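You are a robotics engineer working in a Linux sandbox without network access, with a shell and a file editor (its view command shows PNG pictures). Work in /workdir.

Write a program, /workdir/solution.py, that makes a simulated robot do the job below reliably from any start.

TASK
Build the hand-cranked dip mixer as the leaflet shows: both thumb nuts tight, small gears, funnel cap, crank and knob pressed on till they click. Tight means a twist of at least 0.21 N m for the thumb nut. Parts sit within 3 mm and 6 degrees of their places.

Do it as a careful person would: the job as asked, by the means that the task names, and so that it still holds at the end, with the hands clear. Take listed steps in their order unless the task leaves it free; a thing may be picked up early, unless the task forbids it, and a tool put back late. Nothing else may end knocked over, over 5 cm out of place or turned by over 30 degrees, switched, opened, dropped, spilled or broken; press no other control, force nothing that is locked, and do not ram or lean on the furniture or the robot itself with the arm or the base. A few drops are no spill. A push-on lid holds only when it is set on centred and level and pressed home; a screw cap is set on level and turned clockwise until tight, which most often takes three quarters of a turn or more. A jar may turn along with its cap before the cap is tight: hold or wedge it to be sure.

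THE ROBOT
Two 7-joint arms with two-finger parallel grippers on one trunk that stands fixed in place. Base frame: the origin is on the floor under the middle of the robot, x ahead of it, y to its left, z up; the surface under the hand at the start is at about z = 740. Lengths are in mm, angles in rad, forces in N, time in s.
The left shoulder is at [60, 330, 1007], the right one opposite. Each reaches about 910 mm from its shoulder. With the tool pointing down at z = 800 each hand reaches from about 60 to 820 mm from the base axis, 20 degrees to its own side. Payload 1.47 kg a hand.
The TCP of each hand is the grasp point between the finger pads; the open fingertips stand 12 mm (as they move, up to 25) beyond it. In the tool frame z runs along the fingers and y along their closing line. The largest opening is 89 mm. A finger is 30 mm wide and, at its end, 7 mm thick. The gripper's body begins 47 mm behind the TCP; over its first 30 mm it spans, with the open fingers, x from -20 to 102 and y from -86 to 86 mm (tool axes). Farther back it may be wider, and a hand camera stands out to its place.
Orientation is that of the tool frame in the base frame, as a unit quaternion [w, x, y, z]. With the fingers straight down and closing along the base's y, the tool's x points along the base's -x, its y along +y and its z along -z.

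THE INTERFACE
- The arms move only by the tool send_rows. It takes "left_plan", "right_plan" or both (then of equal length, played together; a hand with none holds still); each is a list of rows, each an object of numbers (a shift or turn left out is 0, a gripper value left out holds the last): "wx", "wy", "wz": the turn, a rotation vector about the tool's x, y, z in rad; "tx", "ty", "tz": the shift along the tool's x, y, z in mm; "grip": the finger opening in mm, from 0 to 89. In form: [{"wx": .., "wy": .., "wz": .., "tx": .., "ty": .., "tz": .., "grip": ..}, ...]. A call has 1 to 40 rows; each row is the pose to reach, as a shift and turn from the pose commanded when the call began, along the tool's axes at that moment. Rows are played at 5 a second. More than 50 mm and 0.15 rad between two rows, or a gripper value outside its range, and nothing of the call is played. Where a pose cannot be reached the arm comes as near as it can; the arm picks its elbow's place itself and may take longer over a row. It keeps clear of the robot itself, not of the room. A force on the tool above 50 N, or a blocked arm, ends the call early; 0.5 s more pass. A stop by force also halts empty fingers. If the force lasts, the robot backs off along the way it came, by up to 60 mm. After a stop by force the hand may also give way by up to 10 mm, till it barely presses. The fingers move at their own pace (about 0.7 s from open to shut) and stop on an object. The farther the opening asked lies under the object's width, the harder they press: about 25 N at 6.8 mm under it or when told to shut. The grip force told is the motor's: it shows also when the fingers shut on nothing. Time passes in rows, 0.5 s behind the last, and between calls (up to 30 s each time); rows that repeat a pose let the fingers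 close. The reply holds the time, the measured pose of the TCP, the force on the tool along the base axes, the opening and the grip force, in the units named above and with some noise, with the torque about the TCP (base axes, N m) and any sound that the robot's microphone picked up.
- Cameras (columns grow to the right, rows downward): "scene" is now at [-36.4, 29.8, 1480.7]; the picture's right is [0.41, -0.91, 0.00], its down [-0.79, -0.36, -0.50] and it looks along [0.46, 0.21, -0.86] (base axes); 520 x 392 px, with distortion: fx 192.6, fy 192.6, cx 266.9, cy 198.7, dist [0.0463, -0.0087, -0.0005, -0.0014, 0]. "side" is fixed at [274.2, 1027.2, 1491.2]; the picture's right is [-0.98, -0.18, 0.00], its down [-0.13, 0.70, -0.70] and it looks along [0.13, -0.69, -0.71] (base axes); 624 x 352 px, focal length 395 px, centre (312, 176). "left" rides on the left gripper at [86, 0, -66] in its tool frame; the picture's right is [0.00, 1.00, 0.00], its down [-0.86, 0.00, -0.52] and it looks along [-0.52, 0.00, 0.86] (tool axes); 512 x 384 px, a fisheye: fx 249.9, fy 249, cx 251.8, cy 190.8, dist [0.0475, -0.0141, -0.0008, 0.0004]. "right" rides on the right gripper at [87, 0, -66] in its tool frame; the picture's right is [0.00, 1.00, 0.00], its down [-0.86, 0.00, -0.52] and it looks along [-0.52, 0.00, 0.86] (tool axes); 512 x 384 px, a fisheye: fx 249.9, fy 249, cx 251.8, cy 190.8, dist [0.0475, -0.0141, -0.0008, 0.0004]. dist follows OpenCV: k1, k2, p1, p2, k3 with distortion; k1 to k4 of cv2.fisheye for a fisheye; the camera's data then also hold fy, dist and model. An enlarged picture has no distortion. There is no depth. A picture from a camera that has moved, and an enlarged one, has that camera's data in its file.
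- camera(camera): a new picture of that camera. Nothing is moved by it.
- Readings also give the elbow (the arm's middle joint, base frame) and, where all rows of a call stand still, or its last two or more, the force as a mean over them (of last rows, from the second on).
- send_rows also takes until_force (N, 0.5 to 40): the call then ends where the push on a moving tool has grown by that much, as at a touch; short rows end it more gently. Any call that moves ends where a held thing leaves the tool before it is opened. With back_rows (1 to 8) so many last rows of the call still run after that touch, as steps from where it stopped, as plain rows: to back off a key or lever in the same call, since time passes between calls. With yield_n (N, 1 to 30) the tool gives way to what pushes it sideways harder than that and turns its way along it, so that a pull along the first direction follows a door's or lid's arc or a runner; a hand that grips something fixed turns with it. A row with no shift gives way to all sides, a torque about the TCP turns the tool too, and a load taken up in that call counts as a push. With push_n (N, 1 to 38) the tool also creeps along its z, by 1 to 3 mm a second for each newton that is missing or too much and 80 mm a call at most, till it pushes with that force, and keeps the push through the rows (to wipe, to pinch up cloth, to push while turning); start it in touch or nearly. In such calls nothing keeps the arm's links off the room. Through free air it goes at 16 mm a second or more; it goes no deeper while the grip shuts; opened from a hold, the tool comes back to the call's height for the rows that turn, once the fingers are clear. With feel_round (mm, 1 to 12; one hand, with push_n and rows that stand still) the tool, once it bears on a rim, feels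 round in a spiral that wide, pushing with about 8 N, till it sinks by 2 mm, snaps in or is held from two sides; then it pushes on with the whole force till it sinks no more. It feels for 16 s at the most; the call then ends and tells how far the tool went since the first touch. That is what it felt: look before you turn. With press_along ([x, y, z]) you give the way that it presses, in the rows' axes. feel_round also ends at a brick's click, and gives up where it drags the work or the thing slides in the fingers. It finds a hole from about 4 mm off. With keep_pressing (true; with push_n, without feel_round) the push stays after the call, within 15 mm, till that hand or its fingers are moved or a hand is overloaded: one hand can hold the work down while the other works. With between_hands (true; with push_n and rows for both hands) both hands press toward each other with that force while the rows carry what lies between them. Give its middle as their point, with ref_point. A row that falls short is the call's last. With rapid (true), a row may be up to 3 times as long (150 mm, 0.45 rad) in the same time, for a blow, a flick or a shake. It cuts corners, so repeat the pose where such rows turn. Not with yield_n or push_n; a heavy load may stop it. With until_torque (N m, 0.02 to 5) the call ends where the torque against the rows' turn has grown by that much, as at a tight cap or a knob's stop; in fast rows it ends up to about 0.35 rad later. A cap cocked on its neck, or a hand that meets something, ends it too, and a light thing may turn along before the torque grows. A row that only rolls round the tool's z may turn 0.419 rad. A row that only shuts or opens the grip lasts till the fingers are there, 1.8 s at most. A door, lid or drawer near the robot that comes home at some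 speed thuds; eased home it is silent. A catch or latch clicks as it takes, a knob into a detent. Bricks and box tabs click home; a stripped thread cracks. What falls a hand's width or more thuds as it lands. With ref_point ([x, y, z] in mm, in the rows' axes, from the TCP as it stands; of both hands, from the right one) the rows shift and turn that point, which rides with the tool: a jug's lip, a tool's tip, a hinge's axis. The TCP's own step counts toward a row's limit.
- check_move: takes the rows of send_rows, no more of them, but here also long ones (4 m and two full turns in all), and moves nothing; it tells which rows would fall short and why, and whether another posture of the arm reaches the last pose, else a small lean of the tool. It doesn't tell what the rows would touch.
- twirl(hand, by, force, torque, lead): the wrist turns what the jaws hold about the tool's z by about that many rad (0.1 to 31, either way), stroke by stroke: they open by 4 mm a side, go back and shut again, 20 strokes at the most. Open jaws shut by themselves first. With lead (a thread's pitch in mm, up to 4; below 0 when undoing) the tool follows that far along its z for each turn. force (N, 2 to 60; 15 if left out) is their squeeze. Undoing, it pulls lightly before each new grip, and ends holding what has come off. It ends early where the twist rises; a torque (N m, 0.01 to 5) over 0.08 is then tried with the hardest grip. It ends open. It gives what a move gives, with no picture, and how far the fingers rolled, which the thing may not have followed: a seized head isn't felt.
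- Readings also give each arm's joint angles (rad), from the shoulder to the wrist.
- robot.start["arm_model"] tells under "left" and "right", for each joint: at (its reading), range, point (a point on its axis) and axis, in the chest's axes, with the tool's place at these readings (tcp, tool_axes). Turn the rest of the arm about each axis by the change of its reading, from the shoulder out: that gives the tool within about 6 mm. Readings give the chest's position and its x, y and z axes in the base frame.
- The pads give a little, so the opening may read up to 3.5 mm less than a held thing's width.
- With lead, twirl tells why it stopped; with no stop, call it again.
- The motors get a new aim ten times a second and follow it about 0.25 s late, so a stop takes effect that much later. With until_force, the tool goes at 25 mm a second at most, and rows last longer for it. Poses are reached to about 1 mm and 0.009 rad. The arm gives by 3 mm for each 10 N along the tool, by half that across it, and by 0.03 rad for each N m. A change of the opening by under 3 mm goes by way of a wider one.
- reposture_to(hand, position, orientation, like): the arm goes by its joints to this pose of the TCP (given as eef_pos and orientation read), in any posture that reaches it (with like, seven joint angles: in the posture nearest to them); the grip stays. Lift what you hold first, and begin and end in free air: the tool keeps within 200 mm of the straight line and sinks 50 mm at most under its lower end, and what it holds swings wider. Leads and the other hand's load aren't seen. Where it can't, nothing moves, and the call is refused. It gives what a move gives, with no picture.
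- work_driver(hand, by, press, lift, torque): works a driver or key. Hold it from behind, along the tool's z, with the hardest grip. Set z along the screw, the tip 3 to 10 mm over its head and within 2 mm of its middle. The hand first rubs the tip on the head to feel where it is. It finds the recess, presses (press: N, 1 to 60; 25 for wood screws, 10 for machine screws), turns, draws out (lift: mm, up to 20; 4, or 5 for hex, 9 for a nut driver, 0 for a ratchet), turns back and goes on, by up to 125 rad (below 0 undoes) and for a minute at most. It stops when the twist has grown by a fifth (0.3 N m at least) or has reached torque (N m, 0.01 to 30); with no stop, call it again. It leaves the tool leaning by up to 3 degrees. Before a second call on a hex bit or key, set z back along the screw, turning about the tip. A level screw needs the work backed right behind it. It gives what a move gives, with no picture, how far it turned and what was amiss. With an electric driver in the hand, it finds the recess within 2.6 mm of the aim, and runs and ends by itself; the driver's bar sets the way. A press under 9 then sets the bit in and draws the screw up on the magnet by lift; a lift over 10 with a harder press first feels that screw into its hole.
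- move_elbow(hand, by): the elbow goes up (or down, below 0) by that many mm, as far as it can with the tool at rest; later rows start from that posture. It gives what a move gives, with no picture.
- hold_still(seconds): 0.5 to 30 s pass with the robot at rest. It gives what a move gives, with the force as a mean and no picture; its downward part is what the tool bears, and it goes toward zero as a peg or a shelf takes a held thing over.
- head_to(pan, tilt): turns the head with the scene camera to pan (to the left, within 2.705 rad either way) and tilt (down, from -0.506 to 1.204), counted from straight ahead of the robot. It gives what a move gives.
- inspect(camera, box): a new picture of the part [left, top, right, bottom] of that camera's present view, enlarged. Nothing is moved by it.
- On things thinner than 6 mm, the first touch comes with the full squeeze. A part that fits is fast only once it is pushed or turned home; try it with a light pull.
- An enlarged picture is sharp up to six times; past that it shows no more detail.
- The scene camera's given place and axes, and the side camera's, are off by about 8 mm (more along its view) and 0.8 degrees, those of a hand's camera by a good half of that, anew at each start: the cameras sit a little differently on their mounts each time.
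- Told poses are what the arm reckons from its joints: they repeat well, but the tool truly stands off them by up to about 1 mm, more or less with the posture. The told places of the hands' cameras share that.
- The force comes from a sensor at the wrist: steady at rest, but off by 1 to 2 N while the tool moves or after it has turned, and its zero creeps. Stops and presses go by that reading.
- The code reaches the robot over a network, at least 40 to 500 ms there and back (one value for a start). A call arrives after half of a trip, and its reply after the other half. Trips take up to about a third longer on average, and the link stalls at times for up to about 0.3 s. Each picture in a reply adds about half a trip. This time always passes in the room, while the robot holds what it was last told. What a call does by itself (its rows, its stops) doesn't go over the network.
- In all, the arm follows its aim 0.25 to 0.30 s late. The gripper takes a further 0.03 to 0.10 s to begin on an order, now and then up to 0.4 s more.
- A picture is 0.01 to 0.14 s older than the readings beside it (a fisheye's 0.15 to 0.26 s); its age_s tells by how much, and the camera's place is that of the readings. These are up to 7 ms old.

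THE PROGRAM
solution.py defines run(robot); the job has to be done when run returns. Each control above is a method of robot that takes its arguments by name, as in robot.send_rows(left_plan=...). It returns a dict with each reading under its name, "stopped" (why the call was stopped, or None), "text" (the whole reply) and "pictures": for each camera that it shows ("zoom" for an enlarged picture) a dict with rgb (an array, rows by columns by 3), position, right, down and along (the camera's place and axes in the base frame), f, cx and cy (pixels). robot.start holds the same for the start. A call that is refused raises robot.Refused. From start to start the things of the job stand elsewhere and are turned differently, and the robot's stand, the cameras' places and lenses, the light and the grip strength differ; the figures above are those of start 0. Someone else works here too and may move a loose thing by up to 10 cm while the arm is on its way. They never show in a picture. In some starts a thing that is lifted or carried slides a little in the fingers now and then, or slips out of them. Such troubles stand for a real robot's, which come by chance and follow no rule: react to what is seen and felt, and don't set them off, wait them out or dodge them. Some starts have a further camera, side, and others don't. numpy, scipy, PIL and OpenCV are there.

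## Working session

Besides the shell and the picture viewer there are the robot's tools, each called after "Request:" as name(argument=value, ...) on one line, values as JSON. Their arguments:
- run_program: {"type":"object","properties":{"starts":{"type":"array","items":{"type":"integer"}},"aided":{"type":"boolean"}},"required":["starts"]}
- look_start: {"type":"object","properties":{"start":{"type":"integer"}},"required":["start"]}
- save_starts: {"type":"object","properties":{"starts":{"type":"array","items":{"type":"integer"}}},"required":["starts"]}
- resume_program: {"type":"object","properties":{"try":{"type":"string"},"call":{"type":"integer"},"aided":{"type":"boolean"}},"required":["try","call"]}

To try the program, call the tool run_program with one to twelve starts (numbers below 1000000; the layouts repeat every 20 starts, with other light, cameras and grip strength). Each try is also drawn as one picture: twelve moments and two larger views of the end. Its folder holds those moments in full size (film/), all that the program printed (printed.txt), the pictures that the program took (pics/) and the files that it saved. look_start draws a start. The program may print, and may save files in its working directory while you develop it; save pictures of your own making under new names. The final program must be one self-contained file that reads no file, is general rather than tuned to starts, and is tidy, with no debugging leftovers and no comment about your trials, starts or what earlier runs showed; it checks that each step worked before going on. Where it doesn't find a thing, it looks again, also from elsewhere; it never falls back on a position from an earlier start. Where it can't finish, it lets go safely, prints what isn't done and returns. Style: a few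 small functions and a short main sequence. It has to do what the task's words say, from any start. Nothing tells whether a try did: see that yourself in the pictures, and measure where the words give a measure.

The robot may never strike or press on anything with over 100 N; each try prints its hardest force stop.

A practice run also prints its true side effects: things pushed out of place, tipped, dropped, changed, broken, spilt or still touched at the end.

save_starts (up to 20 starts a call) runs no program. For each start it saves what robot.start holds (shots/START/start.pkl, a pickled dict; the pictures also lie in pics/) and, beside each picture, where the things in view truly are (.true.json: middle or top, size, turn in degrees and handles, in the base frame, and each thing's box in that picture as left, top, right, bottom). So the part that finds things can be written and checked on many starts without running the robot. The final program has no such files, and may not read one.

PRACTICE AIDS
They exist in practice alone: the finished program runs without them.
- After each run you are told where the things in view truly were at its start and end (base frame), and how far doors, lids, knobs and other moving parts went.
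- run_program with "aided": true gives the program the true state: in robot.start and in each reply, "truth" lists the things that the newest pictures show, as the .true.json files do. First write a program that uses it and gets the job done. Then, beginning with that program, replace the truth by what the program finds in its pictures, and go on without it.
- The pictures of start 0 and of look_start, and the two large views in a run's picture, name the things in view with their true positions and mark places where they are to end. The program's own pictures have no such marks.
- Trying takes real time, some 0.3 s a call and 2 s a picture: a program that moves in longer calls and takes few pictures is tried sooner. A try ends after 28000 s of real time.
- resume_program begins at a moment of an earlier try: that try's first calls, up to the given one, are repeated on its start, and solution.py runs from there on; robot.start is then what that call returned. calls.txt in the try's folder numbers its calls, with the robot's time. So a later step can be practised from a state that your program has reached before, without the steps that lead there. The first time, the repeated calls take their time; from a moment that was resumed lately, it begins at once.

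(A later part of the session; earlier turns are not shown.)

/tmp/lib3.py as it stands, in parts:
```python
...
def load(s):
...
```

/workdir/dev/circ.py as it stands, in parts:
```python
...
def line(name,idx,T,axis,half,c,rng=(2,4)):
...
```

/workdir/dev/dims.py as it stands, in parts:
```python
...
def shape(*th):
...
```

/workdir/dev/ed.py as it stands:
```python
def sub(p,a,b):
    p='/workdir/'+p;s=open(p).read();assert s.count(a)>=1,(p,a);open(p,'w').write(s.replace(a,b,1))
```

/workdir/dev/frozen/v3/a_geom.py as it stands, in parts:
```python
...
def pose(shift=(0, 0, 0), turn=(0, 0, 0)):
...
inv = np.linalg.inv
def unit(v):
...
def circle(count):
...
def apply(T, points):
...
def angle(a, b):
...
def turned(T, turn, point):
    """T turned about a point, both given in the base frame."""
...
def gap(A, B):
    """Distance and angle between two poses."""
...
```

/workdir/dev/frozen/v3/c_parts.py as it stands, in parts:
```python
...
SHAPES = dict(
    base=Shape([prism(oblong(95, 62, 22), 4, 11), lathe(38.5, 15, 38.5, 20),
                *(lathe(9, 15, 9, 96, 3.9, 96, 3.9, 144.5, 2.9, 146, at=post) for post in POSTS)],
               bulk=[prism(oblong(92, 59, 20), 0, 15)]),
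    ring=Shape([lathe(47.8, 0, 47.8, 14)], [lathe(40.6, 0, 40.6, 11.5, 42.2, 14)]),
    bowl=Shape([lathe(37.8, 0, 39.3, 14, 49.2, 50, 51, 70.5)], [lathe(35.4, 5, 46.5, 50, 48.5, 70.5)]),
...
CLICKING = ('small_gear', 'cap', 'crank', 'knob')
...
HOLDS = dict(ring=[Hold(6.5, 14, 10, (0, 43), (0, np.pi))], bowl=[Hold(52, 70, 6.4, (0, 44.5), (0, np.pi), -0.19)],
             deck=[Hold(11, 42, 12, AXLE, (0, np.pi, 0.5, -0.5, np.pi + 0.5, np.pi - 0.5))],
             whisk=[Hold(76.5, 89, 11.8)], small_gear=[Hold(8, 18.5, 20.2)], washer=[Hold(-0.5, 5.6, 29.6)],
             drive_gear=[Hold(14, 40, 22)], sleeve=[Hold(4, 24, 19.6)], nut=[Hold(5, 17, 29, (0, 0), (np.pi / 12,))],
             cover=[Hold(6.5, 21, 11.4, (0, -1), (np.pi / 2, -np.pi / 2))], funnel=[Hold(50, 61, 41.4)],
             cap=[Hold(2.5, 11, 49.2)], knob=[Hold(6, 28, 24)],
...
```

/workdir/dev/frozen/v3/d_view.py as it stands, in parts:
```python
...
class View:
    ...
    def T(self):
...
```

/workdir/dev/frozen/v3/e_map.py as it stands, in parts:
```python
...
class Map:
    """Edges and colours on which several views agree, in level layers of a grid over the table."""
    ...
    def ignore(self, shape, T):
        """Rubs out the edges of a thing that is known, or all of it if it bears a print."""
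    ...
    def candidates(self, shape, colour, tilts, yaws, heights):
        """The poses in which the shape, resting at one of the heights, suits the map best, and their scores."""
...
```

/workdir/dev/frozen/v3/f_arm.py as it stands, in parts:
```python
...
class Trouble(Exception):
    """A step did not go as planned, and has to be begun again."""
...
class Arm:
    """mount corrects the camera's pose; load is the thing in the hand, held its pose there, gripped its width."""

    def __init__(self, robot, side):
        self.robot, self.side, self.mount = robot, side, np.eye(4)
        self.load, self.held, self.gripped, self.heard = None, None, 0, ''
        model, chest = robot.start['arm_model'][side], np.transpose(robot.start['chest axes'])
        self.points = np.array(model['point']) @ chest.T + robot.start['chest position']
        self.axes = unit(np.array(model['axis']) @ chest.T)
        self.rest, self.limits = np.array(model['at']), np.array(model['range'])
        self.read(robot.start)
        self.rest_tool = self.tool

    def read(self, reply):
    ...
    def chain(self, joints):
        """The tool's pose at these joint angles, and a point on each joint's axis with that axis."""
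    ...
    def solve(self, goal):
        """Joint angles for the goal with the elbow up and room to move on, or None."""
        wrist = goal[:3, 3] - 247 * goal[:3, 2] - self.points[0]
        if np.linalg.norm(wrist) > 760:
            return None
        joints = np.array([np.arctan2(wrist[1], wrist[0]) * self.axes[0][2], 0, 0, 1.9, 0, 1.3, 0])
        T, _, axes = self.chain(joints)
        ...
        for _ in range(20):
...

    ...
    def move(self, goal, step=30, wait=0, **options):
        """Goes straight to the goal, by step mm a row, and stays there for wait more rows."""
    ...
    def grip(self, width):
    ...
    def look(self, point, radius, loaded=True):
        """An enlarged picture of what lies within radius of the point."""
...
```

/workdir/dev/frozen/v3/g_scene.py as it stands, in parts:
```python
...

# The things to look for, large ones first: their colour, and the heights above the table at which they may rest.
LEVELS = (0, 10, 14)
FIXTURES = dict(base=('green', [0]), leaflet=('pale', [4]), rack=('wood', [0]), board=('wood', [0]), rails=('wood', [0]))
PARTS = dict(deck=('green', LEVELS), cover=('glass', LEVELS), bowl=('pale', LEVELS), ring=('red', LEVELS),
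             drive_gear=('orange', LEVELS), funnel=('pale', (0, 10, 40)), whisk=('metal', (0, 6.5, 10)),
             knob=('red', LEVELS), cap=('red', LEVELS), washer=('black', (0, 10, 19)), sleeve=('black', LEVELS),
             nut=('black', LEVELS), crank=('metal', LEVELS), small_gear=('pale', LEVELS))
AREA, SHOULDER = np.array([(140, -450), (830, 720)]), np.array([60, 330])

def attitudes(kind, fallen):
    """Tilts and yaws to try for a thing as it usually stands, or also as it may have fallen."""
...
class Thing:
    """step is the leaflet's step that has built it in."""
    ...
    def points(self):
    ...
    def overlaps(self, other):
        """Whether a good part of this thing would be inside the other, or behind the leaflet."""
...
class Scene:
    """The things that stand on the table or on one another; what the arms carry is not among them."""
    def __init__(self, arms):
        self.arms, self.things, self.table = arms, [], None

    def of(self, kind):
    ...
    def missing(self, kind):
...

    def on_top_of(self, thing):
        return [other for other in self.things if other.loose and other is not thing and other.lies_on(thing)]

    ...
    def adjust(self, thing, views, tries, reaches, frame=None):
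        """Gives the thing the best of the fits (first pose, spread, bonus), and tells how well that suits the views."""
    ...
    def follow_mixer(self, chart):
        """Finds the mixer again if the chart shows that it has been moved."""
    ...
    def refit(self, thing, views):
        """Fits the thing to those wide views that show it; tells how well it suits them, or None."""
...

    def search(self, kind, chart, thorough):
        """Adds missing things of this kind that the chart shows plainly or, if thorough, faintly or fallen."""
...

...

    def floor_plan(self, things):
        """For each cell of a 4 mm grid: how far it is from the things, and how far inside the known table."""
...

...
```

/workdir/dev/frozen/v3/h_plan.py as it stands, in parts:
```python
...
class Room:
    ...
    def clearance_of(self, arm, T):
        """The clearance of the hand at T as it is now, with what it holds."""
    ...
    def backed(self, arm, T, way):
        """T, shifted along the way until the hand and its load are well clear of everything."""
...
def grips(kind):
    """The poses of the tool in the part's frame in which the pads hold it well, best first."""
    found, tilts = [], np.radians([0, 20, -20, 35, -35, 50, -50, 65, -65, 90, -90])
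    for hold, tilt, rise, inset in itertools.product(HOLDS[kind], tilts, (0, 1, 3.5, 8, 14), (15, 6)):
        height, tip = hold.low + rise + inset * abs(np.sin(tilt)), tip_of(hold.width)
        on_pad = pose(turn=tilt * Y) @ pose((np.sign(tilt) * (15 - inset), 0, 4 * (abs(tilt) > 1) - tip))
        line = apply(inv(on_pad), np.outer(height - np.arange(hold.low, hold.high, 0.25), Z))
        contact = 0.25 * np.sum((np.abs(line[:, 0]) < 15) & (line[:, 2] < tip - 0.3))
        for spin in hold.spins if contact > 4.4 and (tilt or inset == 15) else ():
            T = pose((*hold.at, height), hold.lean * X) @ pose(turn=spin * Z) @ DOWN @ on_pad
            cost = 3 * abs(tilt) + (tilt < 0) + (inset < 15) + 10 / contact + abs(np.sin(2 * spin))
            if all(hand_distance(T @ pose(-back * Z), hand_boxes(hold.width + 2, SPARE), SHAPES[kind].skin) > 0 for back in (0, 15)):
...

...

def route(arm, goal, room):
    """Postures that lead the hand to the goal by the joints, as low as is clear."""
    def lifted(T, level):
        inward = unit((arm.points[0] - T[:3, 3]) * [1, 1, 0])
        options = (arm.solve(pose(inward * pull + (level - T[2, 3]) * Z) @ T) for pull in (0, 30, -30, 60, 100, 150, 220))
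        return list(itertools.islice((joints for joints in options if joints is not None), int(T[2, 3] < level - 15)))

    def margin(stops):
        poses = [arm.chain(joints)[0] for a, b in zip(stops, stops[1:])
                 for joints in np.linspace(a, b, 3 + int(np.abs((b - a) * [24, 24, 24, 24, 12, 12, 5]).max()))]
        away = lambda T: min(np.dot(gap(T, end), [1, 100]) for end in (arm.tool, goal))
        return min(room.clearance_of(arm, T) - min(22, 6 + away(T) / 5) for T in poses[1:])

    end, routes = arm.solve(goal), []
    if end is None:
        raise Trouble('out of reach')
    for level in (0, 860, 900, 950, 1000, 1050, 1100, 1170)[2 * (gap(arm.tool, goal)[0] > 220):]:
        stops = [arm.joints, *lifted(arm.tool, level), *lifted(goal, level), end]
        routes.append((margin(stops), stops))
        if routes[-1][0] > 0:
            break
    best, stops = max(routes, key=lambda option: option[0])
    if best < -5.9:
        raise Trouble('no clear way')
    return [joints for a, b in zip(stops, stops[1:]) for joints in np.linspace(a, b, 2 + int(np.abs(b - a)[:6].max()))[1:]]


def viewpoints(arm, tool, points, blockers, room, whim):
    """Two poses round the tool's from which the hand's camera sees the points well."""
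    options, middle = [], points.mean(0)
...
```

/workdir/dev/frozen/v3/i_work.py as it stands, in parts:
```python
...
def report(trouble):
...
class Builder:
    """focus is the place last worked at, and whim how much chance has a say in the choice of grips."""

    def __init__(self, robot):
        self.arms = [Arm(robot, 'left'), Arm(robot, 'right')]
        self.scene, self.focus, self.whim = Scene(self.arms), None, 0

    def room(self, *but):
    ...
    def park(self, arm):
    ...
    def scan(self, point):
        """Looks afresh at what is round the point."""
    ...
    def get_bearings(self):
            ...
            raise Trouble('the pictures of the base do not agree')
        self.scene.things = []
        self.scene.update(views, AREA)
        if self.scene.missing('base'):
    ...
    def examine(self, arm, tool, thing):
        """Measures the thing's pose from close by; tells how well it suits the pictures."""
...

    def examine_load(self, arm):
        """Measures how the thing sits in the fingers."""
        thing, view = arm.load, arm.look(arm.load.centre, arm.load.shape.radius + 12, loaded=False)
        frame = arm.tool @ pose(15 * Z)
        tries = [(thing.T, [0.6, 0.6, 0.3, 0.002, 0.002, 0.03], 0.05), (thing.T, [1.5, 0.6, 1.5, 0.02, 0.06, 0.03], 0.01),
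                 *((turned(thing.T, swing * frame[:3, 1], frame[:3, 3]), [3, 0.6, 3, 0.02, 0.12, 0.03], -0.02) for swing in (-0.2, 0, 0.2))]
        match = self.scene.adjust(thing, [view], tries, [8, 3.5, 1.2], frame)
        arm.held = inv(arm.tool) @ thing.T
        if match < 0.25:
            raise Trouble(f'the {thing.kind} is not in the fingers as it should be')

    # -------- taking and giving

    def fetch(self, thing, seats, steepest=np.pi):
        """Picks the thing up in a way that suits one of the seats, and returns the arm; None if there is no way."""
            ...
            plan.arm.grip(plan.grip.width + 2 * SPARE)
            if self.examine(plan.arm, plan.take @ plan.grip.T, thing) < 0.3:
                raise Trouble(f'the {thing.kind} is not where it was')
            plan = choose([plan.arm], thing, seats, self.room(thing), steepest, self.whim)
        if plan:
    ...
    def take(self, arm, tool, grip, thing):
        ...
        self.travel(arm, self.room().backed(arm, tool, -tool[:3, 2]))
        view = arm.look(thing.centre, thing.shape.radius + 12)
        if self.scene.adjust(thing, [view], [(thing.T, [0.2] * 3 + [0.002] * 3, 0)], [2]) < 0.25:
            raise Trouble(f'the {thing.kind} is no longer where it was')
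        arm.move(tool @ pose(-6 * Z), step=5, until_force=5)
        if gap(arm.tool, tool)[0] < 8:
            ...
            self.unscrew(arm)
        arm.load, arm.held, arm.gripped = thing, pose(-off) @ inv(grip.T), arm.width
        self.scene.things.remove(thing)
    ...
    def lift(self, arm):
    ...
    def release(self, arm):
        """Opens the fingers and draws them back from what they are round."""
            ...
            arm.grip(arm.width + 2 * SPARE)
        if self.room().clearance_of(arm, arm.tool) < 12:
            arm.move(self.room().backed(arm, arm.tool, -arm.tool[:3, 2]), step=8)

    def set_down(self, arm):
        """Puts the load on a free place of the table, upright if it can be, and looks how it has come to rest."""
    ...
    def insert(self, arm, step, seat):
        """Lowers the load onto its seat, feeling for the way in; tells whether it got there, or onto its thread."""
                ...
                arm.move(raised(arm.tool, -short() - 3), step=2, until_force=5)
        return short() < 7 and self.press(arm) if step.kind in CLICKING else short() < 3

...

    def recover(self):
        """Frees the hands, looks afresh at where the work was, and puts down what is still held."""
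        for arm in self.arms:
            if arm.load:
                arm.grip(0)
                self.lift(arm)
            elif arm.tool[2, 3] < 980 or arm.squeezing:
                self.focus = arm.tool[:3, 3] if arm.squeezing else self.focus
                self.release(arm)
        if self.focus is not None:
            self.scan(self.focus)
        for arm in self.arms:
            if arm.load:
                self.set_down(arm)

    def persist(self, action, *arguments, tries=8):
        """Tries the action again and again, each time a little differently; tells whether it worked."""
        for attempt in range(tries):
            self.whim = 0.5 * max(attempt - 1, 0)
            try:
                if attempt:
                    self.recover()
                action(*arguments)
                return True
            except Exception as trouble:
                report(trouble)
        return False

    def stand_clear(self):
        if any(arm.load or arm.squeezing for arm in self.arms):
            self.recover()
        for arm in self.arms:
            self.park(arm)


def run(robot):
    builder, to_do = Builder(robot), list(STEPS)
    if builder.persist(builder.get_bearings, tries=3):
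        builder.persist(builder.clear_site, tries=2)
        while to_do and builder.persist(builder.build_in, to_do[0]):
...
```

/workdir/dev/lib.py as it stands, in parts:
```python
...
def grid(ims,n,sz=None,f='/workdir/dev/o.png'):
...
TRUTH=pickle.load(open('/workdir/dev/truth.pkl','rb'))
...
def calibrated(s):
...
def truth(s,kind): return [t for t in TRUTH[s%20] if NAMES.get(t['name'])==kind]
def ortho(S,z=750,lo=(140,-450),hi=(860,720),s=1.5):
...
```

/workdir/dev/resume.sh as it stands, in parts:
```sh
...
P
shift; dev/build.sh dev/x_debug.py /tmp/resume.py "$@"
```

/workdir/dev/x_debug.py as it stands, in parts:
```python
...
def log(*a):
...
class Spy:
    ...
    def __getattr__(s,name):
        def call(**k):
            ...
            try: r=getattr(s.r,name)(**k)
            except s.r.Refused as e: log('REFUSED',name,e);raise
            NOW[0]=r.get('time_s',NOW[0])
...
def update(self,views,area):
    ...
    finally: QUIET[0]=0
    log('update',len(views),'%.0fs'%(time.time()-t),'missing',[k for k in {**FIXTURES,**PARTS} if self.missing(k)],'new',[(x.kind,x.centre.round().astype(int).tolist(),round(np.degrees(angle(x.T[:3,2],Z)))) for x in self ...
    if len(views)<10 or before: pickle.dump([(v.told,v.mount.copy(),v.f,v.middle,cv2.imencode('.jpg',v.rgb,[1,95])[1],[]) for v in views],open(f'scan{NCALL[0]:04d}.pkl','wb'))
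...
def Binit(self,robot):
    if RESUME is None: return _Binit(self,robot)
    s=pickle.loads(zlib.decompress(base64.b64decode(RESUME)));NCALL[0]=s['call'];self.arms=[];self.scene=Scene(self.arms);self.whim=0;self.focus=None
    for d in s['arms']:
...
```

```bash
cd /workdir && cat > /tmp/e3.py <<'P'
import sys;sys.path.insert(0,'dev')
from ed import sub
# arm
sub('src/f_arm.py','''        """Joint angles for the goal with the elbow up and room to move on, or None."""
        wrist = goal[:3, 3] - 247 * goal[:3, 2] - self.points[0]
        if np.linalg.norm(wrist) > 760:
''','''        """Joint angles for the goal with the elbow up, off the other shoulder and with room to move on, or None."""
        wrist = goal[:3, 3] - 247 * goal[:3, 2] - self.points[0]
        hand = apply(goal, np.array([[45, 0, -90], [0, 0, -247]])) - self.points[0] * [1, -1, 1]
        if np.linalg.norm(wrist) > 760 or np.hypot(hand[:, 0], hand[:, 1]).min() < 230:
''')
sub('src/f_arm.py','''    """mount corrects the camera's pose; load is the thing in the hand, held its pose there, gripped its width."""''',
'''    """mount corrects the camera's pose. load is the thing in the hand; held is its pose there, gripped its width,
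    and match how well it suited the last picture."""''')
sub('src/f_arm.py',"self.load, self.held, self.gripped, self.heard = None, None, 0, ''","self.load, self.held, self.gripped, self.match, self.heard = None, None, 0, 0, ''")
# grips
sub('src/h_plan.py','''    found, tilts = [], np.radians([0, 20, -20, 35, -35, 50, -50, 65, -65, 90, -90])
    for hold, tilt, rise, inset in itertools.product(HOLDS[kind], tilts, (0, 1, 3.5, 8, 14), (15, 6)):
''','''    found, slants = [], [(0, 0), (20, 0), (35, 0), (50, 0), (50, 4), (65, 7), (65, 4), (90, 8), (90, 4)]
    slants = [(np.radians(tilt), sink) for degrees, sink in slants for tilt in {degrees, -degrees}]
    for hold, (tilt, sink), rise, inset in itertools.product(HOLDS[kind], slants, (0, 1, 3.5, 8, 14), (15, 6)):
''')
sub('src/h_plan.py',"0, 4 * (abs(tilt) > 1) - tip))","0, sink - tip))")
sub('src/h_plan.py','''        contact = 0.25 * np.sum((np.abs(line[:, 0]) < 15) & (line[:, 2] < tip - 0.3))
        for spin in hold.spins if contact > 4.4 and (tilt or inset == 15) else ():
''','''        depths = tip - line[(np.abs(line[:, 0]) < 15) & (line[:, 2] < tip - 0.3), 2]
        for spin in hold.spins if len(depths) > 17 and (tilt or inset == 15) else ():
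''')
sub('src/h_plan.py',"+ 10 / contact + abs","+ 40 / len(depths) + 0.4 * max(8 - depths.max(), 0) + abs")
s=open('src/h_plan.py').read()
a=s.index('def route(');b=s.index('def viewpoints(')
s=s[:a]+'''def route(arm, goal, room):
    """Postures that lead the hand to the goal by the joints, as low as is clear."""
    def lifted(T, level, pull):
        inward = unit((arm.points[0] - T[:3, 3]) * [1, 1, 0])
        options = (arm.solve(pose(inward * (pull + more) + (level - T[2, 3]) * Z) @ T) for more in (0, 30, -30, 60, 100, 150, 220))
        return list(itertools.islice((joints for joints in options if joints is not None), int(T[2, 3] < level - 15)))

    def ease(stops):
        """The least share that the route keeps of the clearance it should have."""
        poses = [arm.chain(joints)[0] for a, b in zip(stops, stops[1:])
                 for joints in np.linspace(a, b, 3 + int(np.abs((b - a) * [24, 24, 24, 24, 12, 12, 5]).max()))]
        away = lambda T: min(np.dot(gap(T, end), [1, 100]) for end in (arm.tool, goal))
        return min(room.clearance_of(arm, T) / min(22, 6 + away(T) / 5) for T in poses[1:])

    end, routes = arm.solve(goal), []
    if end is None:
        raise Trouble('out of reach')
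    for pull, level in itertools.product((0, 100), (0, 860, 900, 950, 1000, 1050, 1100, 1170)[2 * (gap(arm.tool, goal)[0] > 220):]):
        stops = [arm.joints, *lifted(arm.tool, level, pull), *lifted(goal, level, pull), end]
        routes.append((ease(stops), stops))
        if routes[-1][0] > 1:
            break
    best, stops = max(routes, key=lambda option: option[0])
    if best < 0.3:
        raise Trouble('no clear way')
    return [joints for a, b in zip(stops, stops[1:]) for joints in np.linspace(a, b, 2 + int(np.abs(b - a)[:6].max()))[1:]]


'''+s[b:]
open('src/h_plan.py','w').write(s)
# work
s=open('src/i_work.py').read()
a=s.index('    def examine_load(');b=s.index('    # -------- taking and giving')
s=s[:a]+'''    def examine_load(self, arm):
        """Measures how the thing sits in the fingers: much as before or, if that suits the picture badly, swung round."""
        thing, view = arm.load, arm.look(arm.load.centre, arm.load.shape.radius + 12, loaded=False)
        frame, first, still = arm.tool @ pose(15 * Z), thing.T, [0.6, 0.6, 0.3, 0.002, 0.002, 0.03]
        best_of = lambda *tries: self.scene.adjust(thing, [view], tries, [8, 3.5, 1.2], frame)
        match = best_of((first, still, 0.04), (first, [1.5, 0.6, 1.5, 0.01, 0.03, 0.03], 0))
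        if match < 0.75 * arm.match:
            swung = (turned(first, swing * frame[:3, 1], frame[:3, 3]) for swing in (-0.25, -0.1, 0, 0.1, 0.25))
            match = best_of((thing.T, still, 0.1), *((T, [3, 0.6, 3, 0.02, 0.12, 0.03], 0) for T in swung))
        arm.held, arm.match = inv(arm.tool) @ thing.T, match
        if match < 0.25:
            raise Trouble(f'the {thing.kind} is not in the fingers as it should be')

'''+s[b:]
open('src/i_work.py','w').write(s)
sub('src/i_work.py','''            if self.examine(plan.arm, plan.take @ plan.grip.T, thing) < 0.3:
                raise Trouble''','''            if self.examine(plan.arm, plan.take @ plan.grip.T, thing) < 0.3:
                self.scene.forget(thing)
                raise Trouble''')
sub('src/i_work.py','''        view = arm.look(thing.centre, thing.shape.radius + 12)
        if self.scene.adjust(thing, [view], [(thing.T, [0.2] * 3 + [0.002] * 3, 0)], [2]) < 0.25:
            raise Trouble(f'the {thing.kind} is no longer where it was')
''','''        view, before = arm.look(thing.centre, thing.shape.radius + 12), thing.centre
        match = self.scene.adjust(thing, [view], [(thing.T, [0.6, 0.6, 0.2, 0.002, 0.002, 0.002], 0)], [4, 2])
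        if match < 0.25 or np.linalg.norm(thing.centre - before) > 3.5:
            raise Trouble(f'the {thing.kind} is no longer where it was')
        tool = pose((thing.centre - before) * [1, 1, 0]) @ tool
        arm.move(tool @ pose(np.linalg.norm(tool[:3, 3] - arm.tool[:3, 3]) * -Z))
''')
sub('src/i_work.py',"arm.load, arm.held, arm.gripped = thing, pose(-off) @ inv(grip.T), arm.width","arm.load, arm.held, arm.gripped, arm.match = thing, pose(-off) @ inv(grip.T), arm.width, 0.6")
sub('src/i_work.py',"if step.kind in CLICKING else short() < 3","if step.kind in CLICKING else short() < min(5, 0.7 * step.entry)")
sub('src/i_work.py','''        if self.room().clearance_of(arm, arm.tool) < 12:
            arm.move(self.room().backed(arm, arm.tool, -arm.tool[:3, 2]), step=8)''','''        if self.room().clearance_of(arm, arm.tool) < 20:
            arm.move(self.room().backed(arm, arm.tool, -arm.tool[:3, 2]), step=8)''')
s=open('src/i_work.py').read()
a=s.index('    def recover(');b=s.index('def run(')
s=s[:a]+'''    def recover(self):
        """Frees the hands, looks afresh at where the work was, and puts down what is still held."""
        for arm in self.arms:
            if arm.load:
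                arm.grip(0)
                self.lift(arm)
            else:
                self.focus = arm.tool[:3, 3] if arm.squeezing else self.focus
                self.release(arm)
        if self.focus is not None:
            self.scan(self.focus)
        for arm in self.arms:
            if arm.load:
                self.set_down(arm)

    def persist(self, action, *arguments, tries=12):
        """Tries the action again and again, each time a little differently; tells whether it worked."""
        for attempt in range(tries):
            self.whim = np.clip(0.5 * (attempt - 1), 0, 2)
            try:
                if self.upset:
                    self.recover()
                action(*arguments)
                self.upset = False
                return True
            except Exception as trouble:
                self.upset = True
                report(trouble)
        return False

    def stand_clear(self):
        for arm in self.arms:
            self.park(arm)


'''+s[b:]
s=s.replace("self.scene, self.focus, self.whim = Scene(self.arms), None, 0","self.scene, self.focus, self.whim, self.upset = Scene(self.arms), None, 0, False")
s=s.replace('''"""focus is the place last worked at, and whim how much chance has a say in the choice of grips."""''','''"""focus is the place last worked at, upset whether that work went wrong, and whim how much chance has a say in plans."""''')
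s=s.replace("builder.persist(builder.clear_site, tries=2)","builder.persist(builder.clear_site, tries=6)")
open('src/i_work.py','w').write(s)
sub('src/g_scene.py','''        self.arms, self.things, self.table = arms, [], None
''','''        self.arms, self.things, self.phantoms, self.table = arms, [], [], None
''')
sub('src/g_scene.py','''    def on_top_of(self, thing):''','''    def forget(self, thing):
        """Drops a thing that a close look did not find; its like will be doubted in that place."""
        self.things.remove(thing)
        self.phantoms.append(thing)

    def on_top_of(self, thing):''')
sub('dev/x_debug.py',"log('REFUSED',name,e)","log('REFUSED',name,e,{a:np.round(b,2).tolist() for a,b in k.items() if a in('position','like','box')})")
sub('dev/x_debug.py',"self.whim=0;self.focus=None","self.whim=0;self.focus=None;self.upset=False")
P
python3 /tmp/e3.py; sleep 330; cat /tmp/a.log /tmp/b.log; pgrep -f t_sc.py
```

```text
11495
```

```bash
cd /workdir && python3 - <<'P'
import sys;sys.path.insert(0,'dev')
from ed import sub
sub('src/i_work.py',"        arm.move(tool @ pose(np.linalg.norm(tool[:3, 3] - arm.tool[:3, 3]) * -Z))\n","")
P
while pgrep -f t_sc.py >/dev/null; do sleep 5; done; cat > /tmp/an.py <<'P'
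import pickle,collections,numpy as np
R=pickle.load(open('/tmp/scA.pkl','rb'))+pickle.load(open('/tmp/scB.pkl','rb'))
acc=collections.defaultdict(list)
for s,k,th,T,c,sc,m,ok in R:
    if ok: acc[s,k].append(c)
kinds=list(dict.fromkeys(r[1] for r in R))
for k in kinds:
    tr=sorted((round(sc*m,2),s) for s,kk,th,T,c,sc,m,ok in R if kk==k and ok and not th)
    th_=[(round(sc*m,3),s) for s,kk,th,T,c,sc,m,ok in R if kk==k and ok and th]
    fa=sorted([(round(sc*m,2),round(m,2),s,int(th),c[:2].round().astype(int).tolist()) for s,kk,th,T,c,sc,m,ok in R if kk==k and not ok and m>.3 and all(np.linalg.norm(c-x)>15 for x in acc[s,k])],reverse=True)
    print(k,'first',[x[0] for x in tr[:4]],tr[len(tr)//2][0] if tr else '','thorough',th_,'\n     false',fa[:4])
P
python3 /tmp/an.py
```

```text
base first [0.21, 0.23, 0.24, 0.26] 0.29 thorough [] 
     false []
leaflet first [0.19, 0.21, 0.22, 0.23] 0.26 thorough [] 
     false [(0.12, 0.61, 32, 0, [727, 65]), (0.11, 0.56, 24, 0, [645, 187]), (0.11, 0.55, 34, 0, [785, 102]), (0.11, 0.5, 34, 0, [784, 37])]
rack first [0.16, 0.18, 0.19, 0.21] 0.25 thorough [] 
     false [(0.16, 0.56, 31, 0, [679, -16]), (0.12, 0.42, 32, 0, [534, 20]), (0.11, 0.44, 25, 0, [529, -35]), (0.11, 0.43, 34, 0, [585, 20])]
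board first [0.23, 0.23, 0.25, 0.26] 0.33 thorough [] 
     false [(0.13, 0.43, 24, 0, [363, -54]), (0.13, 0.42, 32, 0, [435, -108]), (0.12, 0.44, 32, 0, [435, -2]), (0.11, 0.46, 29, 0, [275, -52])]
rails first [0.03, 0.03, 0.04, 0.05] 0.07 thorough [] 
     false [(0.13, 0.47, 38, 0, [567, 592]), (0.1, 0.47, 38, 0, [599, 592]), (0.07, 0.4, 27, 0, [350, 452]), (0.07, 0.39, 27, 0, [382, 450])]
deck first [0.27, 0.27, 0.28, 0.29] 0.39 thorough [] 
     false [(0.09, 0.4, 29, 0, [290, 557]), (0.09, 0.4, 24, 0, [201, 555]), (0.09, 0.38, 34, 0, [399, 427]), (0.09, 0.37, 33, 0, [285, 473])]
cover first [0.13, 0.13, 0.14, 0.14] 0.15 thorough [(0.108, 40), (0.121, 22), (0.12, 43), (0.106, 24), (0.174, 25), (0.108, 30), (0.116, 35), (0.13, 36)] 
     false [(0.05, 0.36, 25, 0, [287, 539]), (0.05, 0.34, 33, 0, [461, 505]), (0.05, 0.32, 40, 1, [573, 563]), (0.05, 0.32, 38, 0, [711, 593])]
bowl first [0.2, 0.21, 0.21, 0.21] 0.22 thorough [] 
     false []
ring first [0.15, 0.16, 0.17, 0.39] 0.45 thorough [(0.114, 27), (0.084, 31), (0.112, 34)] 
     false [(0.04, 0.58, 27, 1, [202, -129]), (0.04, 0.57, 27, 1, [203, -110]), (0.02, 0.45, 34, 1, [304, 233]), (0.02, 0.42, 31, 1, [481, 637])]
drive_gear first [0.14, 0.15, 0.16, 0.17] 0.22 thorough [(0.113, 46), (0.161, 28), (0.191, 29), (0.108, 33), (0.182, 36)] 
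     false [(0.02, 0.3, 36, 1, [214, -144])]
funnel first [0.14, 0.14, 0.14, 0.15] 0.19 thorough [(0.137, 46), (0.09, 27), (0.031, 33)] 
     false [(0.13, 0.51, 33, 0, [561, -249]), (0.03, 0.34, 33, 1, [541, -427]), (0.03, 0.33, 33, 1, [562, -438])]
whisk first [0.21, 0.23, 0.24, 0.25] 0.38 thorough [(0.047, 40), (0.059, 38)] 
     false [(0.06, 0.38, 33, 0, [562, -251])]
knob first [0.21, 0.25, 0.26, 0.3] 0.35 thorough [] 
     false [(0.05, 0.37, 34, 0, [302, 187]), (0.03, 0.59, 38, 0, [447, 429])]
cap first [0.18, 0.19, 0.21, 0.26] 0.46 thorough [] 
     false [(0.02, 0.35, 27, 0, [313, 287]), (0.02, 0.34, 34, 0, [389, 378]), (0.02, 0.34, 34, 0, [382, 375]), (0.02, 0.34, 31, 0, [397, 344])]
washer first [0.19, 0.2, 0.21, 0.21] 0.23 thorough [] 
     false [(0.16, 0.44, 36, 0, [446, -345]), (0.16, 0.43, 28, 0, [549, -196]), (0.15, 0.46, 30, 0, [576, -342]), (0.15, 0.42, 38, 0, [405, -260])]
sleeve first [0.19, 0.32, 0.33, 0.33] 0.45 thorough [(0.302, 43)] 
     false [(0.14, 0.65, 43, 1, [590, -440]), (0.11, 0.51, 43, 1, [612, -437]), (0.08, 0.42, 43, 1, [619, -399]), (0.08, 0.37, 27, 0, [229, 276])]
nut first [0.17, 0.2, 0.2, 0.2] 0.35 thorough [] 
     false [(0.19, 0.51, 30, 0, [384, -144]), (0.17, 0.5, 21, 0, [435, -98]), (0.17, 0.49, 28, 0, [435, 53]), (0.17, 0.49, 27, 0, [385, -47])]
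crank first [0.15, 0.16, 0.16, 0.17] 0.22 thorough [(0.129, 46), (0.107, 34)] 
     false [(0.13, 0.32, 31, 0, [650, 121]), (0.12, 0.31, 30, 0, [355, -430]), (0.09, 0.3, 37, 0, [341, 50]), (0.08, 0.36, 24, 0, [428, -16])]
small_gear first [0.17, 0.19, 0.22, 0.23] 0.34 thorough [] 
     false [(0.1, 0.47, 25, 0, [589, 519]), (0.08, 0.47, 29, 0, [445, -438]), (0.08, 0.43, 24, 0, [531, 603]), (0.07, 0.42, 36, 0, [471, 472])]
```

```bash
cd /workdir && cat > /tmp/an2.py <<'P'
exec(open('/workdir/dev/lib.py').read())
R=pickle.load(open('/tmp/scA.pkl','rb'))+pickle.load(open('/tmp/scB.pkl','rb'))
for s,k,th,T,c,sc,m,ok in R:
    if s==33 and k in('funnel','small_gear') and (m>.3): print(k,th,c.round(),round(sc,2),round(m,2),ok,round(np.degrees(angle(T[:3,2],Z))))
print([(t['name'],np.round(t['centre']).tolist()) for t in TRUTH[13] if 'funnel' in t['name'] or 'small' in t['name']])
ims=[]
for s,x,y,z in [(30,384,-144,750),(21,435,-98,750),(28,435,53,750),(36,446,-345,745),(28,549,-196,745),(33,561,-249,800),(43,590,-440,750),(31,650,121,750)]:
    S,C,M=load(s);ims.append(ortho(S,z,(x-70,y-70),(x+70,y+70),2.5)[:350,:350]);cv2.circle(ims[-1],(175,175),4,(255,255,0),-1)
grid(ims,4)
P
OMP_NUM_THREADS=1 python3 /tmp/an2.py
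```

```text
funnel False [ 561. -249.  807.] 0.25 0.51 False 2
small_gear False [560.  99. 751.] 0.34 0.74 True 5
small_gear False [378. -45. 758.] 0.27 0.64 True 4
small_gear False [ 455. -442.  754.] 0.11 0.39 False 17
small_gear False [ 562. -439.  755.] 0.1 0.48 False 6
funnel True [ 562. -438.  773.] 0.09 0.33 False 172
funnel True [ 541. -427.  809.] 0.09 0.34 False 15
funnel True [ 552. -435.  761.] 0.08 0.33 False 85
funnel True [ 554. -423.  759.] 0.08 0.38 True 77
[('feed funnel', [558.0, -251.0, 811.0]), ('small gear', [558.0, 98.0, 749.0]), ('small gear', [376.0, -45.0, 759.0])]
```

View /workdir/dev/o.png

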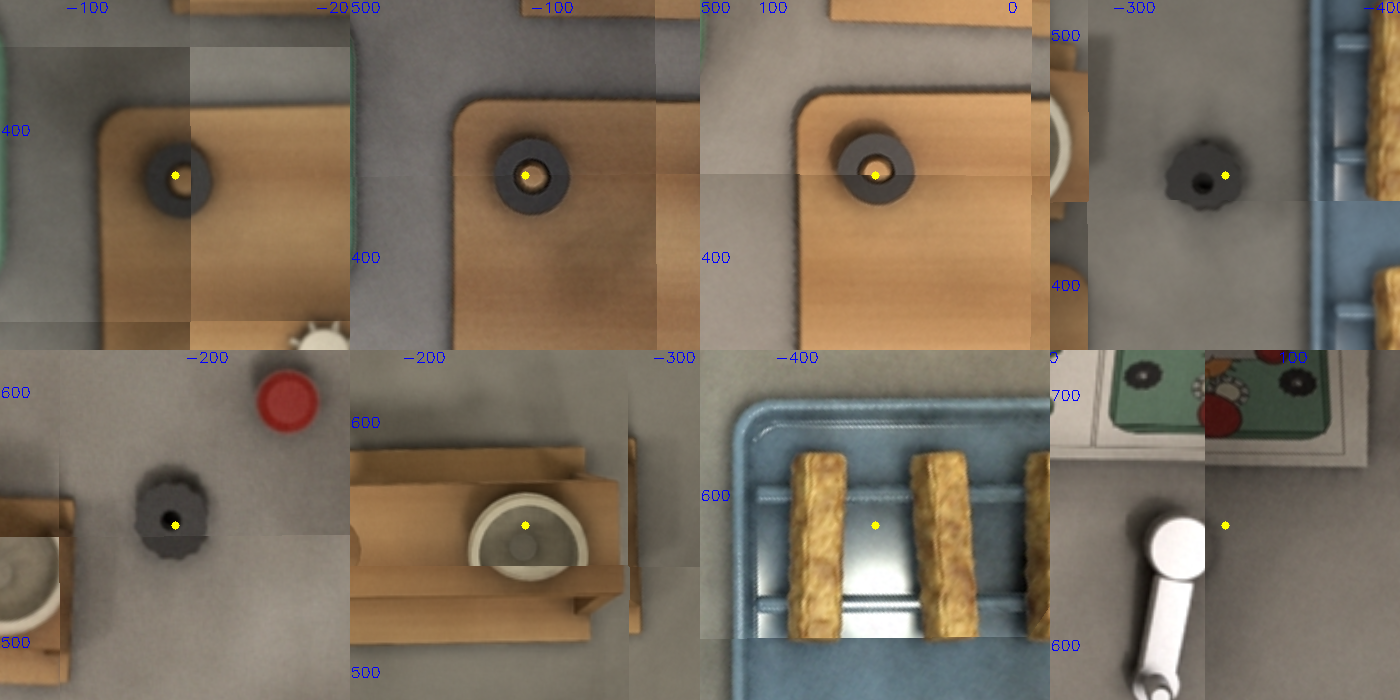

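```bash
cd /workdir && cat > /tmp/e4.py <<'P'
s=open('src/g_scene.py').read()
a=s.index('    def search(');b=s.index('    def floor_plan(')
s=s[:a]+'''    def has_room_for(self, thing):
        return thing.kind in FIXTURES or not any(thing.overlaps(other) or other.loose and other.overlaps(thing) for other in self.things)

    def sightings(self, kinds, chart, fallen):
        """(worth, thing) wherever the chart may show a missing thing of these kinds, as it usually stands or also fallen."""
        for kind in filter(self.missing, kinds):
            colour, heights = kinds[kind]
            guesses = chart.candidates(SHAPES[kind], colour, *attitudes(kind, fallen), heights)
            guesses = ((thing, score) for T, score in guesses if self.has_room_for(thing := Thing(kind, T)))
            for thing, score in itertools.islice(guesses, 10 if fallen else 5):
                match = self.refit(thing, chart.views) or 0
                doubts = sum(other.kind == kind and gap(other.T, thing.T)[0] < 25 for other in self.phantoms)
                if match > (0.2 if kind in FIXTURES else 0.28):
                    yield score * match * 0.4 ** doubts, thing

    def accept(self, sightings, least):
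        for worth, thing in sorted(sightings, key=lambda entry: -entry[0]):
            if worth > least and self.missing(thing.kind) and self.has_room_for(thing):
                self.things.append(thing)

    def update(self, views, area):
        """Forgets the loose things that the views no longer show in their places, and looks for all that is missing."""
        chart, seen = Map(views, *area), []
        if self.of('base'):
            self.follow_mixer(chart)
        for thing in [thing for thing in self.things if thing.loose]:
            match = self.refit(thing, views)
            if match is not None and match < 0.35:
                self.things.remove(thing)
        for kinds in (FIXTURES, LARGE_PARTS, SMALL_PARTS):
            seen += self.sightings(kinds, chart, False)
            self.accept(seen, 0.02 if kinds is FIXTURES else 0.13)
        for thing in self.things:
            chart.ignore(thing.shape, thing.T)
        for kinds in (LARGE_PARTS, SMALL_PARTS):
            seen += self.sightings(kinds, chart, True)
        self.accept(seen, 0.02)
        if self.table is None:
            self.table = Delaunay(np.vstack([thing.points[::40, :2] for thing in self.things]))

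'''+s[b:]
a=s.index('PARTS = dict(');b=s.index('AREA, SHOULDER')
s=s[:a]+'''LARGE_PARTS = dict(deck=('green', LEVELS), cover=('glass', LEVELS), bowl=('pale', LEVELS), ring=('red', LEVELS))
SMALL_PARTS = dict(drive_gear=('orange', LEVELS), funnel=('pale', (0, 10, 40)), whisk=('metal', (0, 6.5, 10)),
                   knob=('red', LEVELS), cap=('red', LEVELS), washer=('black', (0, 10, 19)), sleeve=('black', LEVELS),
                   nut=('black', LEVELS), crank=('metal', LEVELS), small_gear=('pale', LEVELS))
'''+s[b:]
s=s.replace('The things to look for, large ones first: their','The things to look for: their')
open('src/g_scene.py','w').write(s)
P
python3 /tmp/e4.py; echo 'PARTS={**LARGE_PARTS,**SMALL_PARTS}' >> dev/lib.py; sed -i 's/for k in {\*\*FIXTURES,\*\*PARTS}/for k in {**FIXTURES,**LARGE_PARTS,**SMALL_PARTS}/' dev/x_debug.py
cat > dev/t_scene.py <<'P'
exec(open('/workdir/dev/lib.py').read())
_a=Scene.accept
def accept(self,seen,least):
    _a(self,seen,least);self.W={id(t):w for w,t in seen}
Scene.accept=accept
for s in map(int,sys.argv[1:]):
    S,C,M=calibrated(s);t=time.time();sc=Scene([]);sc.update(S,AREA);bad=[]
    old=[Thing(*x) for x in pickle.load(open(f'/workdir/dev/sc{s%20}.pkl','rb'))]
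    for k in PARTS:
        if sc.missing(k): bad.append('missing '+k)
        for tr in truth(s,k) or [dict(centre=o.centre,tilt=round(np.degrees(angle(o.T[:3,2],Z)))) for o in old if o.kind==k]:
            if not sc.of(k): continue
            th=min(sc.of(k),key=lambda x:np.linalg.norm(x.centre-tr['centre']));e=np.linalg.norm(th.centre-tr['centre']);tl=np.degrees(angle(th.T[:3,2],Z))
            if e>5 or abs(tl-tr['tilt'])>10: bad.append(f"{k} e{e:.0f} tilt {tl:.0f}/{tr['tilt']}")
    print(s,round(time.time()-t),[k for k in FIXTURES if sc.missing(k)],bad,'weak',[(x.kind,round(float(sc.W[id(x)]),2)) for x in sc.things if x.loose and sc.W[id(x)]<.1],flush=True)
    pickle.dump([(t.kind,t.T) for t in sc.things],open(f'/workdir/dev/sc{s%20}.pkl','wb'))
P
export OMP_NUM_THREADS=1 OPENBLAS_NUM_THREADS=1; (python3 dev/t_scene.py 40 21 22 43 24 25 46 27 28 29 > /tmp/a.log 2>&1 & python3 dev/t_scene.py 30 31 32 33 34 35 36 37 38 39 > /tmp/b.log 2>&1; wait); cat /tmp/a.log /tmp/b.log
```

```text
40 52 [] [] weak [('whisk', 0.05)]
21 37 [] [] weak []
22 42 [] [] weak []
43 51 [] [] weak []
24 43 [] [] weak []
25 45 [] [] weak []
46 50 [] ['washer e1 tilt 12/0'] weak []
27 44 [] [] weak [('funnel', 0.09)]
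28 52 [] [] weak []
29 47 [] [] weak []
30 54 [] [] weak []
31 42 [] [] weak [('ring', 0.08)]
32 39 [] [] weak []
33 55 ['rails'] [] weak []
34 64 [] [] weak []
35 46 [] [] weak []
36 45 [] [] weak []
37 48 [] [] weak []
38 60 [] ['missing cap'] weak [('whisk', 0.05)]
39 35 [] [] weak []
```

```bash
cd /workdir && python3 - <<'P'
import sys;sys.path.insert(0,'dev')
from ed import sub
sub('src/g_scene.py','''        for kinds in (FIXTURES, LARGE_PARTS, SMALL_PARTS):
            seen += self.sightings(kinds, chart, False)
            self.accept(seen, 0.02 if kinds is FIXTURES else 0.13)
''','''        for kinds in (LARGE_PARTS, SMALL_PARTS):
            seen += self.sightings(kinds, chart, False)
            self.accept(seen, 0.13)
''')
sub('src/g_scene.py','''        if self.of('base'):
            self.follow_mixer(chart)
''','''        if self.things:
            self.follow_mixer(chart)
        else:
            self.accept(self.sightings(FIXTURES, chart, False), 0.008)
''')
sub('src/g_scene.py',"10 if fallen else 5)","10 if fallen or kind == 'rails' else 5)")
sub('src/i_work.py',"        self.scene.things = []\n","        self.scene = Scene(self.arms)\n")
P
export OMP_NUM_THREADS=1 OPENBLAS_NUM_THREADS=1; python3 dev/t_scene.py 33 > /tmp/c.log; cat /tmp/c.log;  (python3 dev/t_plan.py 0 1 2 3 4 5 6 7 8 9 > /tmp/a.log 2>&1 & python3 dev/t_plan.py 10 11 12 13 14 15 16 17 18 19 > /tmp/b.log 2>&1; wait); cat /tmp/a.log /tmp/b.log | sed -E 's/small_/sg/g; s/drive_/dg/g; s/sleeve/sl/g; s/whisk/wh/g; s/washer/wa/g; s/funnel/fu/g'
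```

```text
33 45 [] [] weak []
0 45s wh>None wh>L-90:16 [[600, 430, 756]] ring L0:4 bowl L0:3 deck L0:1 wh R0:2 wh L65:14 sg R0:4 sg L0:4 wa L0:7 dg L0:2 sl L0:3 sl L0:2 cover L0:2 nut L0:3 nut R0:3 fu L0:2 cap L20:8 crank L0:5 knob L-20:7
1 21s ring R0:4 bowl L0:3 deck L0:1 wh R0:2 wh L0:2 sg L0:4 sg R0:4 wa L0:7 dg R0:2 sl R0:2 sl R0:2 cover L0:3 nut R0:3 nut R0:3 fu R0:2 cap L20:8 crank R0:3 knob R0:3
2 35s ring L0:4 bowl L0:3 deck L0:1 wh L0:3 wh L0:3 sg L0:4 sg L0:4 wa L0:7 dg L0:2 sl L0:2 sl R0:3 cover L0:2 nut L0:4 nut R0:3 fu L20:5 cap L0:4 crank L0:4 knob L20:4
3 33s deck>L0:2 [[480, 520, 776]] ring L0:4 bowl L0:3 deck L0:1 wh R0:2 wh L0:2 sg L0:5 sg R0:4 wa L0:8 dg R0:2 sl L0:3 sl R65:12 cover L0:2 nut R0:4 nut R0:6 fu R0:2 cap R0:4 crank R0:4 knob L0:2
4 35s ring L0:4 bowl L0:3 deck L0:1 wh R0:2 wh R0:2 sg L20:8 sg R0:4 wa L0:7 dg R20:4 sl L0:4 sl L0:5 cover L0:3 nut L0:3 nut L0:3 fu L0:2 cap L20:9 crank L20:5 knob L0:2
5 33s ring R0:4 bowl L0:3 deck L0:2 wh R0:2 wh R0:2 sg R0:4 sg R0:4 wa R0:7 dg L0:2 sl L0:2 sl R0:3 cover L0:3 nut L0:3 nut L0:3 fu R0:2 cap L0:4 crank R0:4 knob L0:3
6 39s ring R0:4 bowl R0:3 deck L0:2 wh R0:2 wh R0:2 sg R0:4 sg R0:4 wa R0:7 dg R0:2 sl L0:2 sl R0:3 cover L0:3 nut L0:4 nut L0:4 fu R0:2 cap L0:4 crank None crank>None crank>R90:11 [[330, 10, 753]] crank None crank>None crank>R90:8 [[330, 10, 753]] crank None crank>None crank>R90:8 [[330, 10, 753]] crank None crank>None crank>R90:8 [[330, 10, 753]] crank None crank>None crank>R90:8 [[330, 10, 753]] TROUBLE the crank cannot be taken in a way that suits
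7 36s deck L20:4 [[300, 450, 776]] ring R0:4 bowl L0:3 deck L0:1 wh L0:2 wh R0:2 sg R0:4 sg R0:4 wa L0:7 dg L0:2 sl R20:5 sl R0:3 cover L0:3 nut L0:3 nut None nut>R20:6 [[310, 250, 748]] nut R0:3 fu R0:2 cap R0:4 crank None crank>R20:5 [[260, 50, 758]] crank R0:3 knob R0:2
8 51s deck>L0:1 [[370, 530, 776]] ring L0:4 bowl L0:3 deck L0:1 wh L0:2 wh L0:2 sg L0:4 sg L0:4 wa L0:7 dg L0:3 sl R20:5 sl L0:2 cover L0:3 nut None nut>R0:3 [[340, 160, 748]] nut L0:3 nut L0:4 fu L0:2 cap L20:8 crank L0:4 knob R20:4
9 41s ring R0:4 bowl L0:3 deck L0:1 wh R0:2 wh R0:2 sg R20:7 sg R0:4 wa L0:7 dg R0:3 sl L0:3 sl R0:3 cover L0:3 nut None nut>L-20:9 [[570, 460, 748]] nut L0:3 nut L0:3 fu R0:2 cap L0:4 crank R0:4 knob R0:2
10 42s deck>L0:1 [[340, 320, 776]] ring R0:4 bowl R0:3 deck L0:1 wh R0:3 wh L0:2 sg L0:4 sg R0:4 wa R0:7 dg R0:2 sl R0:3 sl R0:2 cover L0:2 nut R0:3 nut None nut>R20:7 [[370, 210, 748]] nut L0:3 fu R0:2 cap R0:4 crank R0:4 knob R0:2
11 33s crank>L0:3 [[620, 240, 758]] deck L0:1 [[390, 490, 776]] ring L0:4 bowl L0:3 deck L0:1 wh R0:2 wh R0:2 sg R0:4 sg R0:4 wa L0:7 dg L0:2 sl L0:2 sl L0:2 cover L0:2 nut L0:3 nut L0:3 fu R0:2 cap L-20:11 crank L0:3 knob L0:2
12 27s crank>R0:4 [[580, 150, 758]] ring L0:4 bowl L0:3 deck L0:1 wh R0:3 wh R0:3 sg L0:4 sg R0:4 wa L0:7 dg L0:2 sl L0:2 sl R0:2 cover L0:2 nut L0:3 nut R0:4 fu L0:2 cap L20:8 crank L0:3 knob L0:2
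13 24s ring R0:4 bowl L0:3 deck L0:1 wh R0:2 wh L0:2 sg R0:4 sg L0:4 wa L0:7 dg R0:3 sl R0:3 sl R0:3 cover L0:2 nut L0:3 nut R0:3 fu R0:2 cap R0:4 crank L0:4 knob L0:2
14 27s deck>L0:1 [[420, 550, 776]] ring L0:4 bowl L0:3 deck L0:1 wh L0:2 wh R20:5 sg L0:4 sg R20:7 wa L0:7 dg L0:2 sl L0:2 sl L0:2 cover L0:2 nut L0:3 nut R0:4 fu L0:3 crank>L0:6 [[330, 290, 758]] cap L0:4 crank L0:3 knob L0:2
15 56s ring L0:4 bowl L0:3 deck L0:1 wh L0:2 wh R0:2 sg R0:4 sg R0:4 wa R0:7 dg L0:2 sl L0:2 sl L35:8 cover L0:2 nut None nut>R20:6 [[320, 320, 748]] nut L0:3 nut R0:3 fu R0:2 cap L0:4 crank R20:6 knob R0:2
16 31s ring R0:4 bowl L0:3 deck L20:4 wh R0:2 wh R0:2 sg R0:4 sg R0:4 wa L0:7 dg R20:4 sl L0:3 sl L0:3 cover L0:2 nut None nut>R35:9 [[530, 240, 748]] nut L0:3 nut R0:3 fu R0:2 cap R0:4 crank L0:4 knob R20:4
17 44s ring L0:4 bowl L0:3 deck L0:1 wh L0:2 wh R0:3 sg L0:4 sg R0:4 wa L0:7 dg R20:4 sl L0:3 sl R0:3 cover L0:3 nut L0:3 nut R0:3 fu R0:2 cap L0:4 crank R20:7 knob R0:2
18 29s deck>L0:1 [[500, 320, 776]] ring L0:4 bowl L0:3 deck L0:1 wh L0:2 wh L65:12 sg L0:4 sg L0:4 wa L0:7 dg L0:2 sl L0:2 sl L0:2 cover L0:3 nut L0:3 nut L0:3 fu L20:5 MISSING cap crank L20:5 knob R20:4
19 32s ring L0:4 bowl L0:3 deck L0:2 wh L0:2 wh R0:3 sg R0:4 sg R0:4 wa L0:7 dg R0:2 sl R20:5 sl R0:2 cover L0:3 nut L0:3 nut L0:4 fu R0:2 cap L20:8 crank L0:4 knob R0:2
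```

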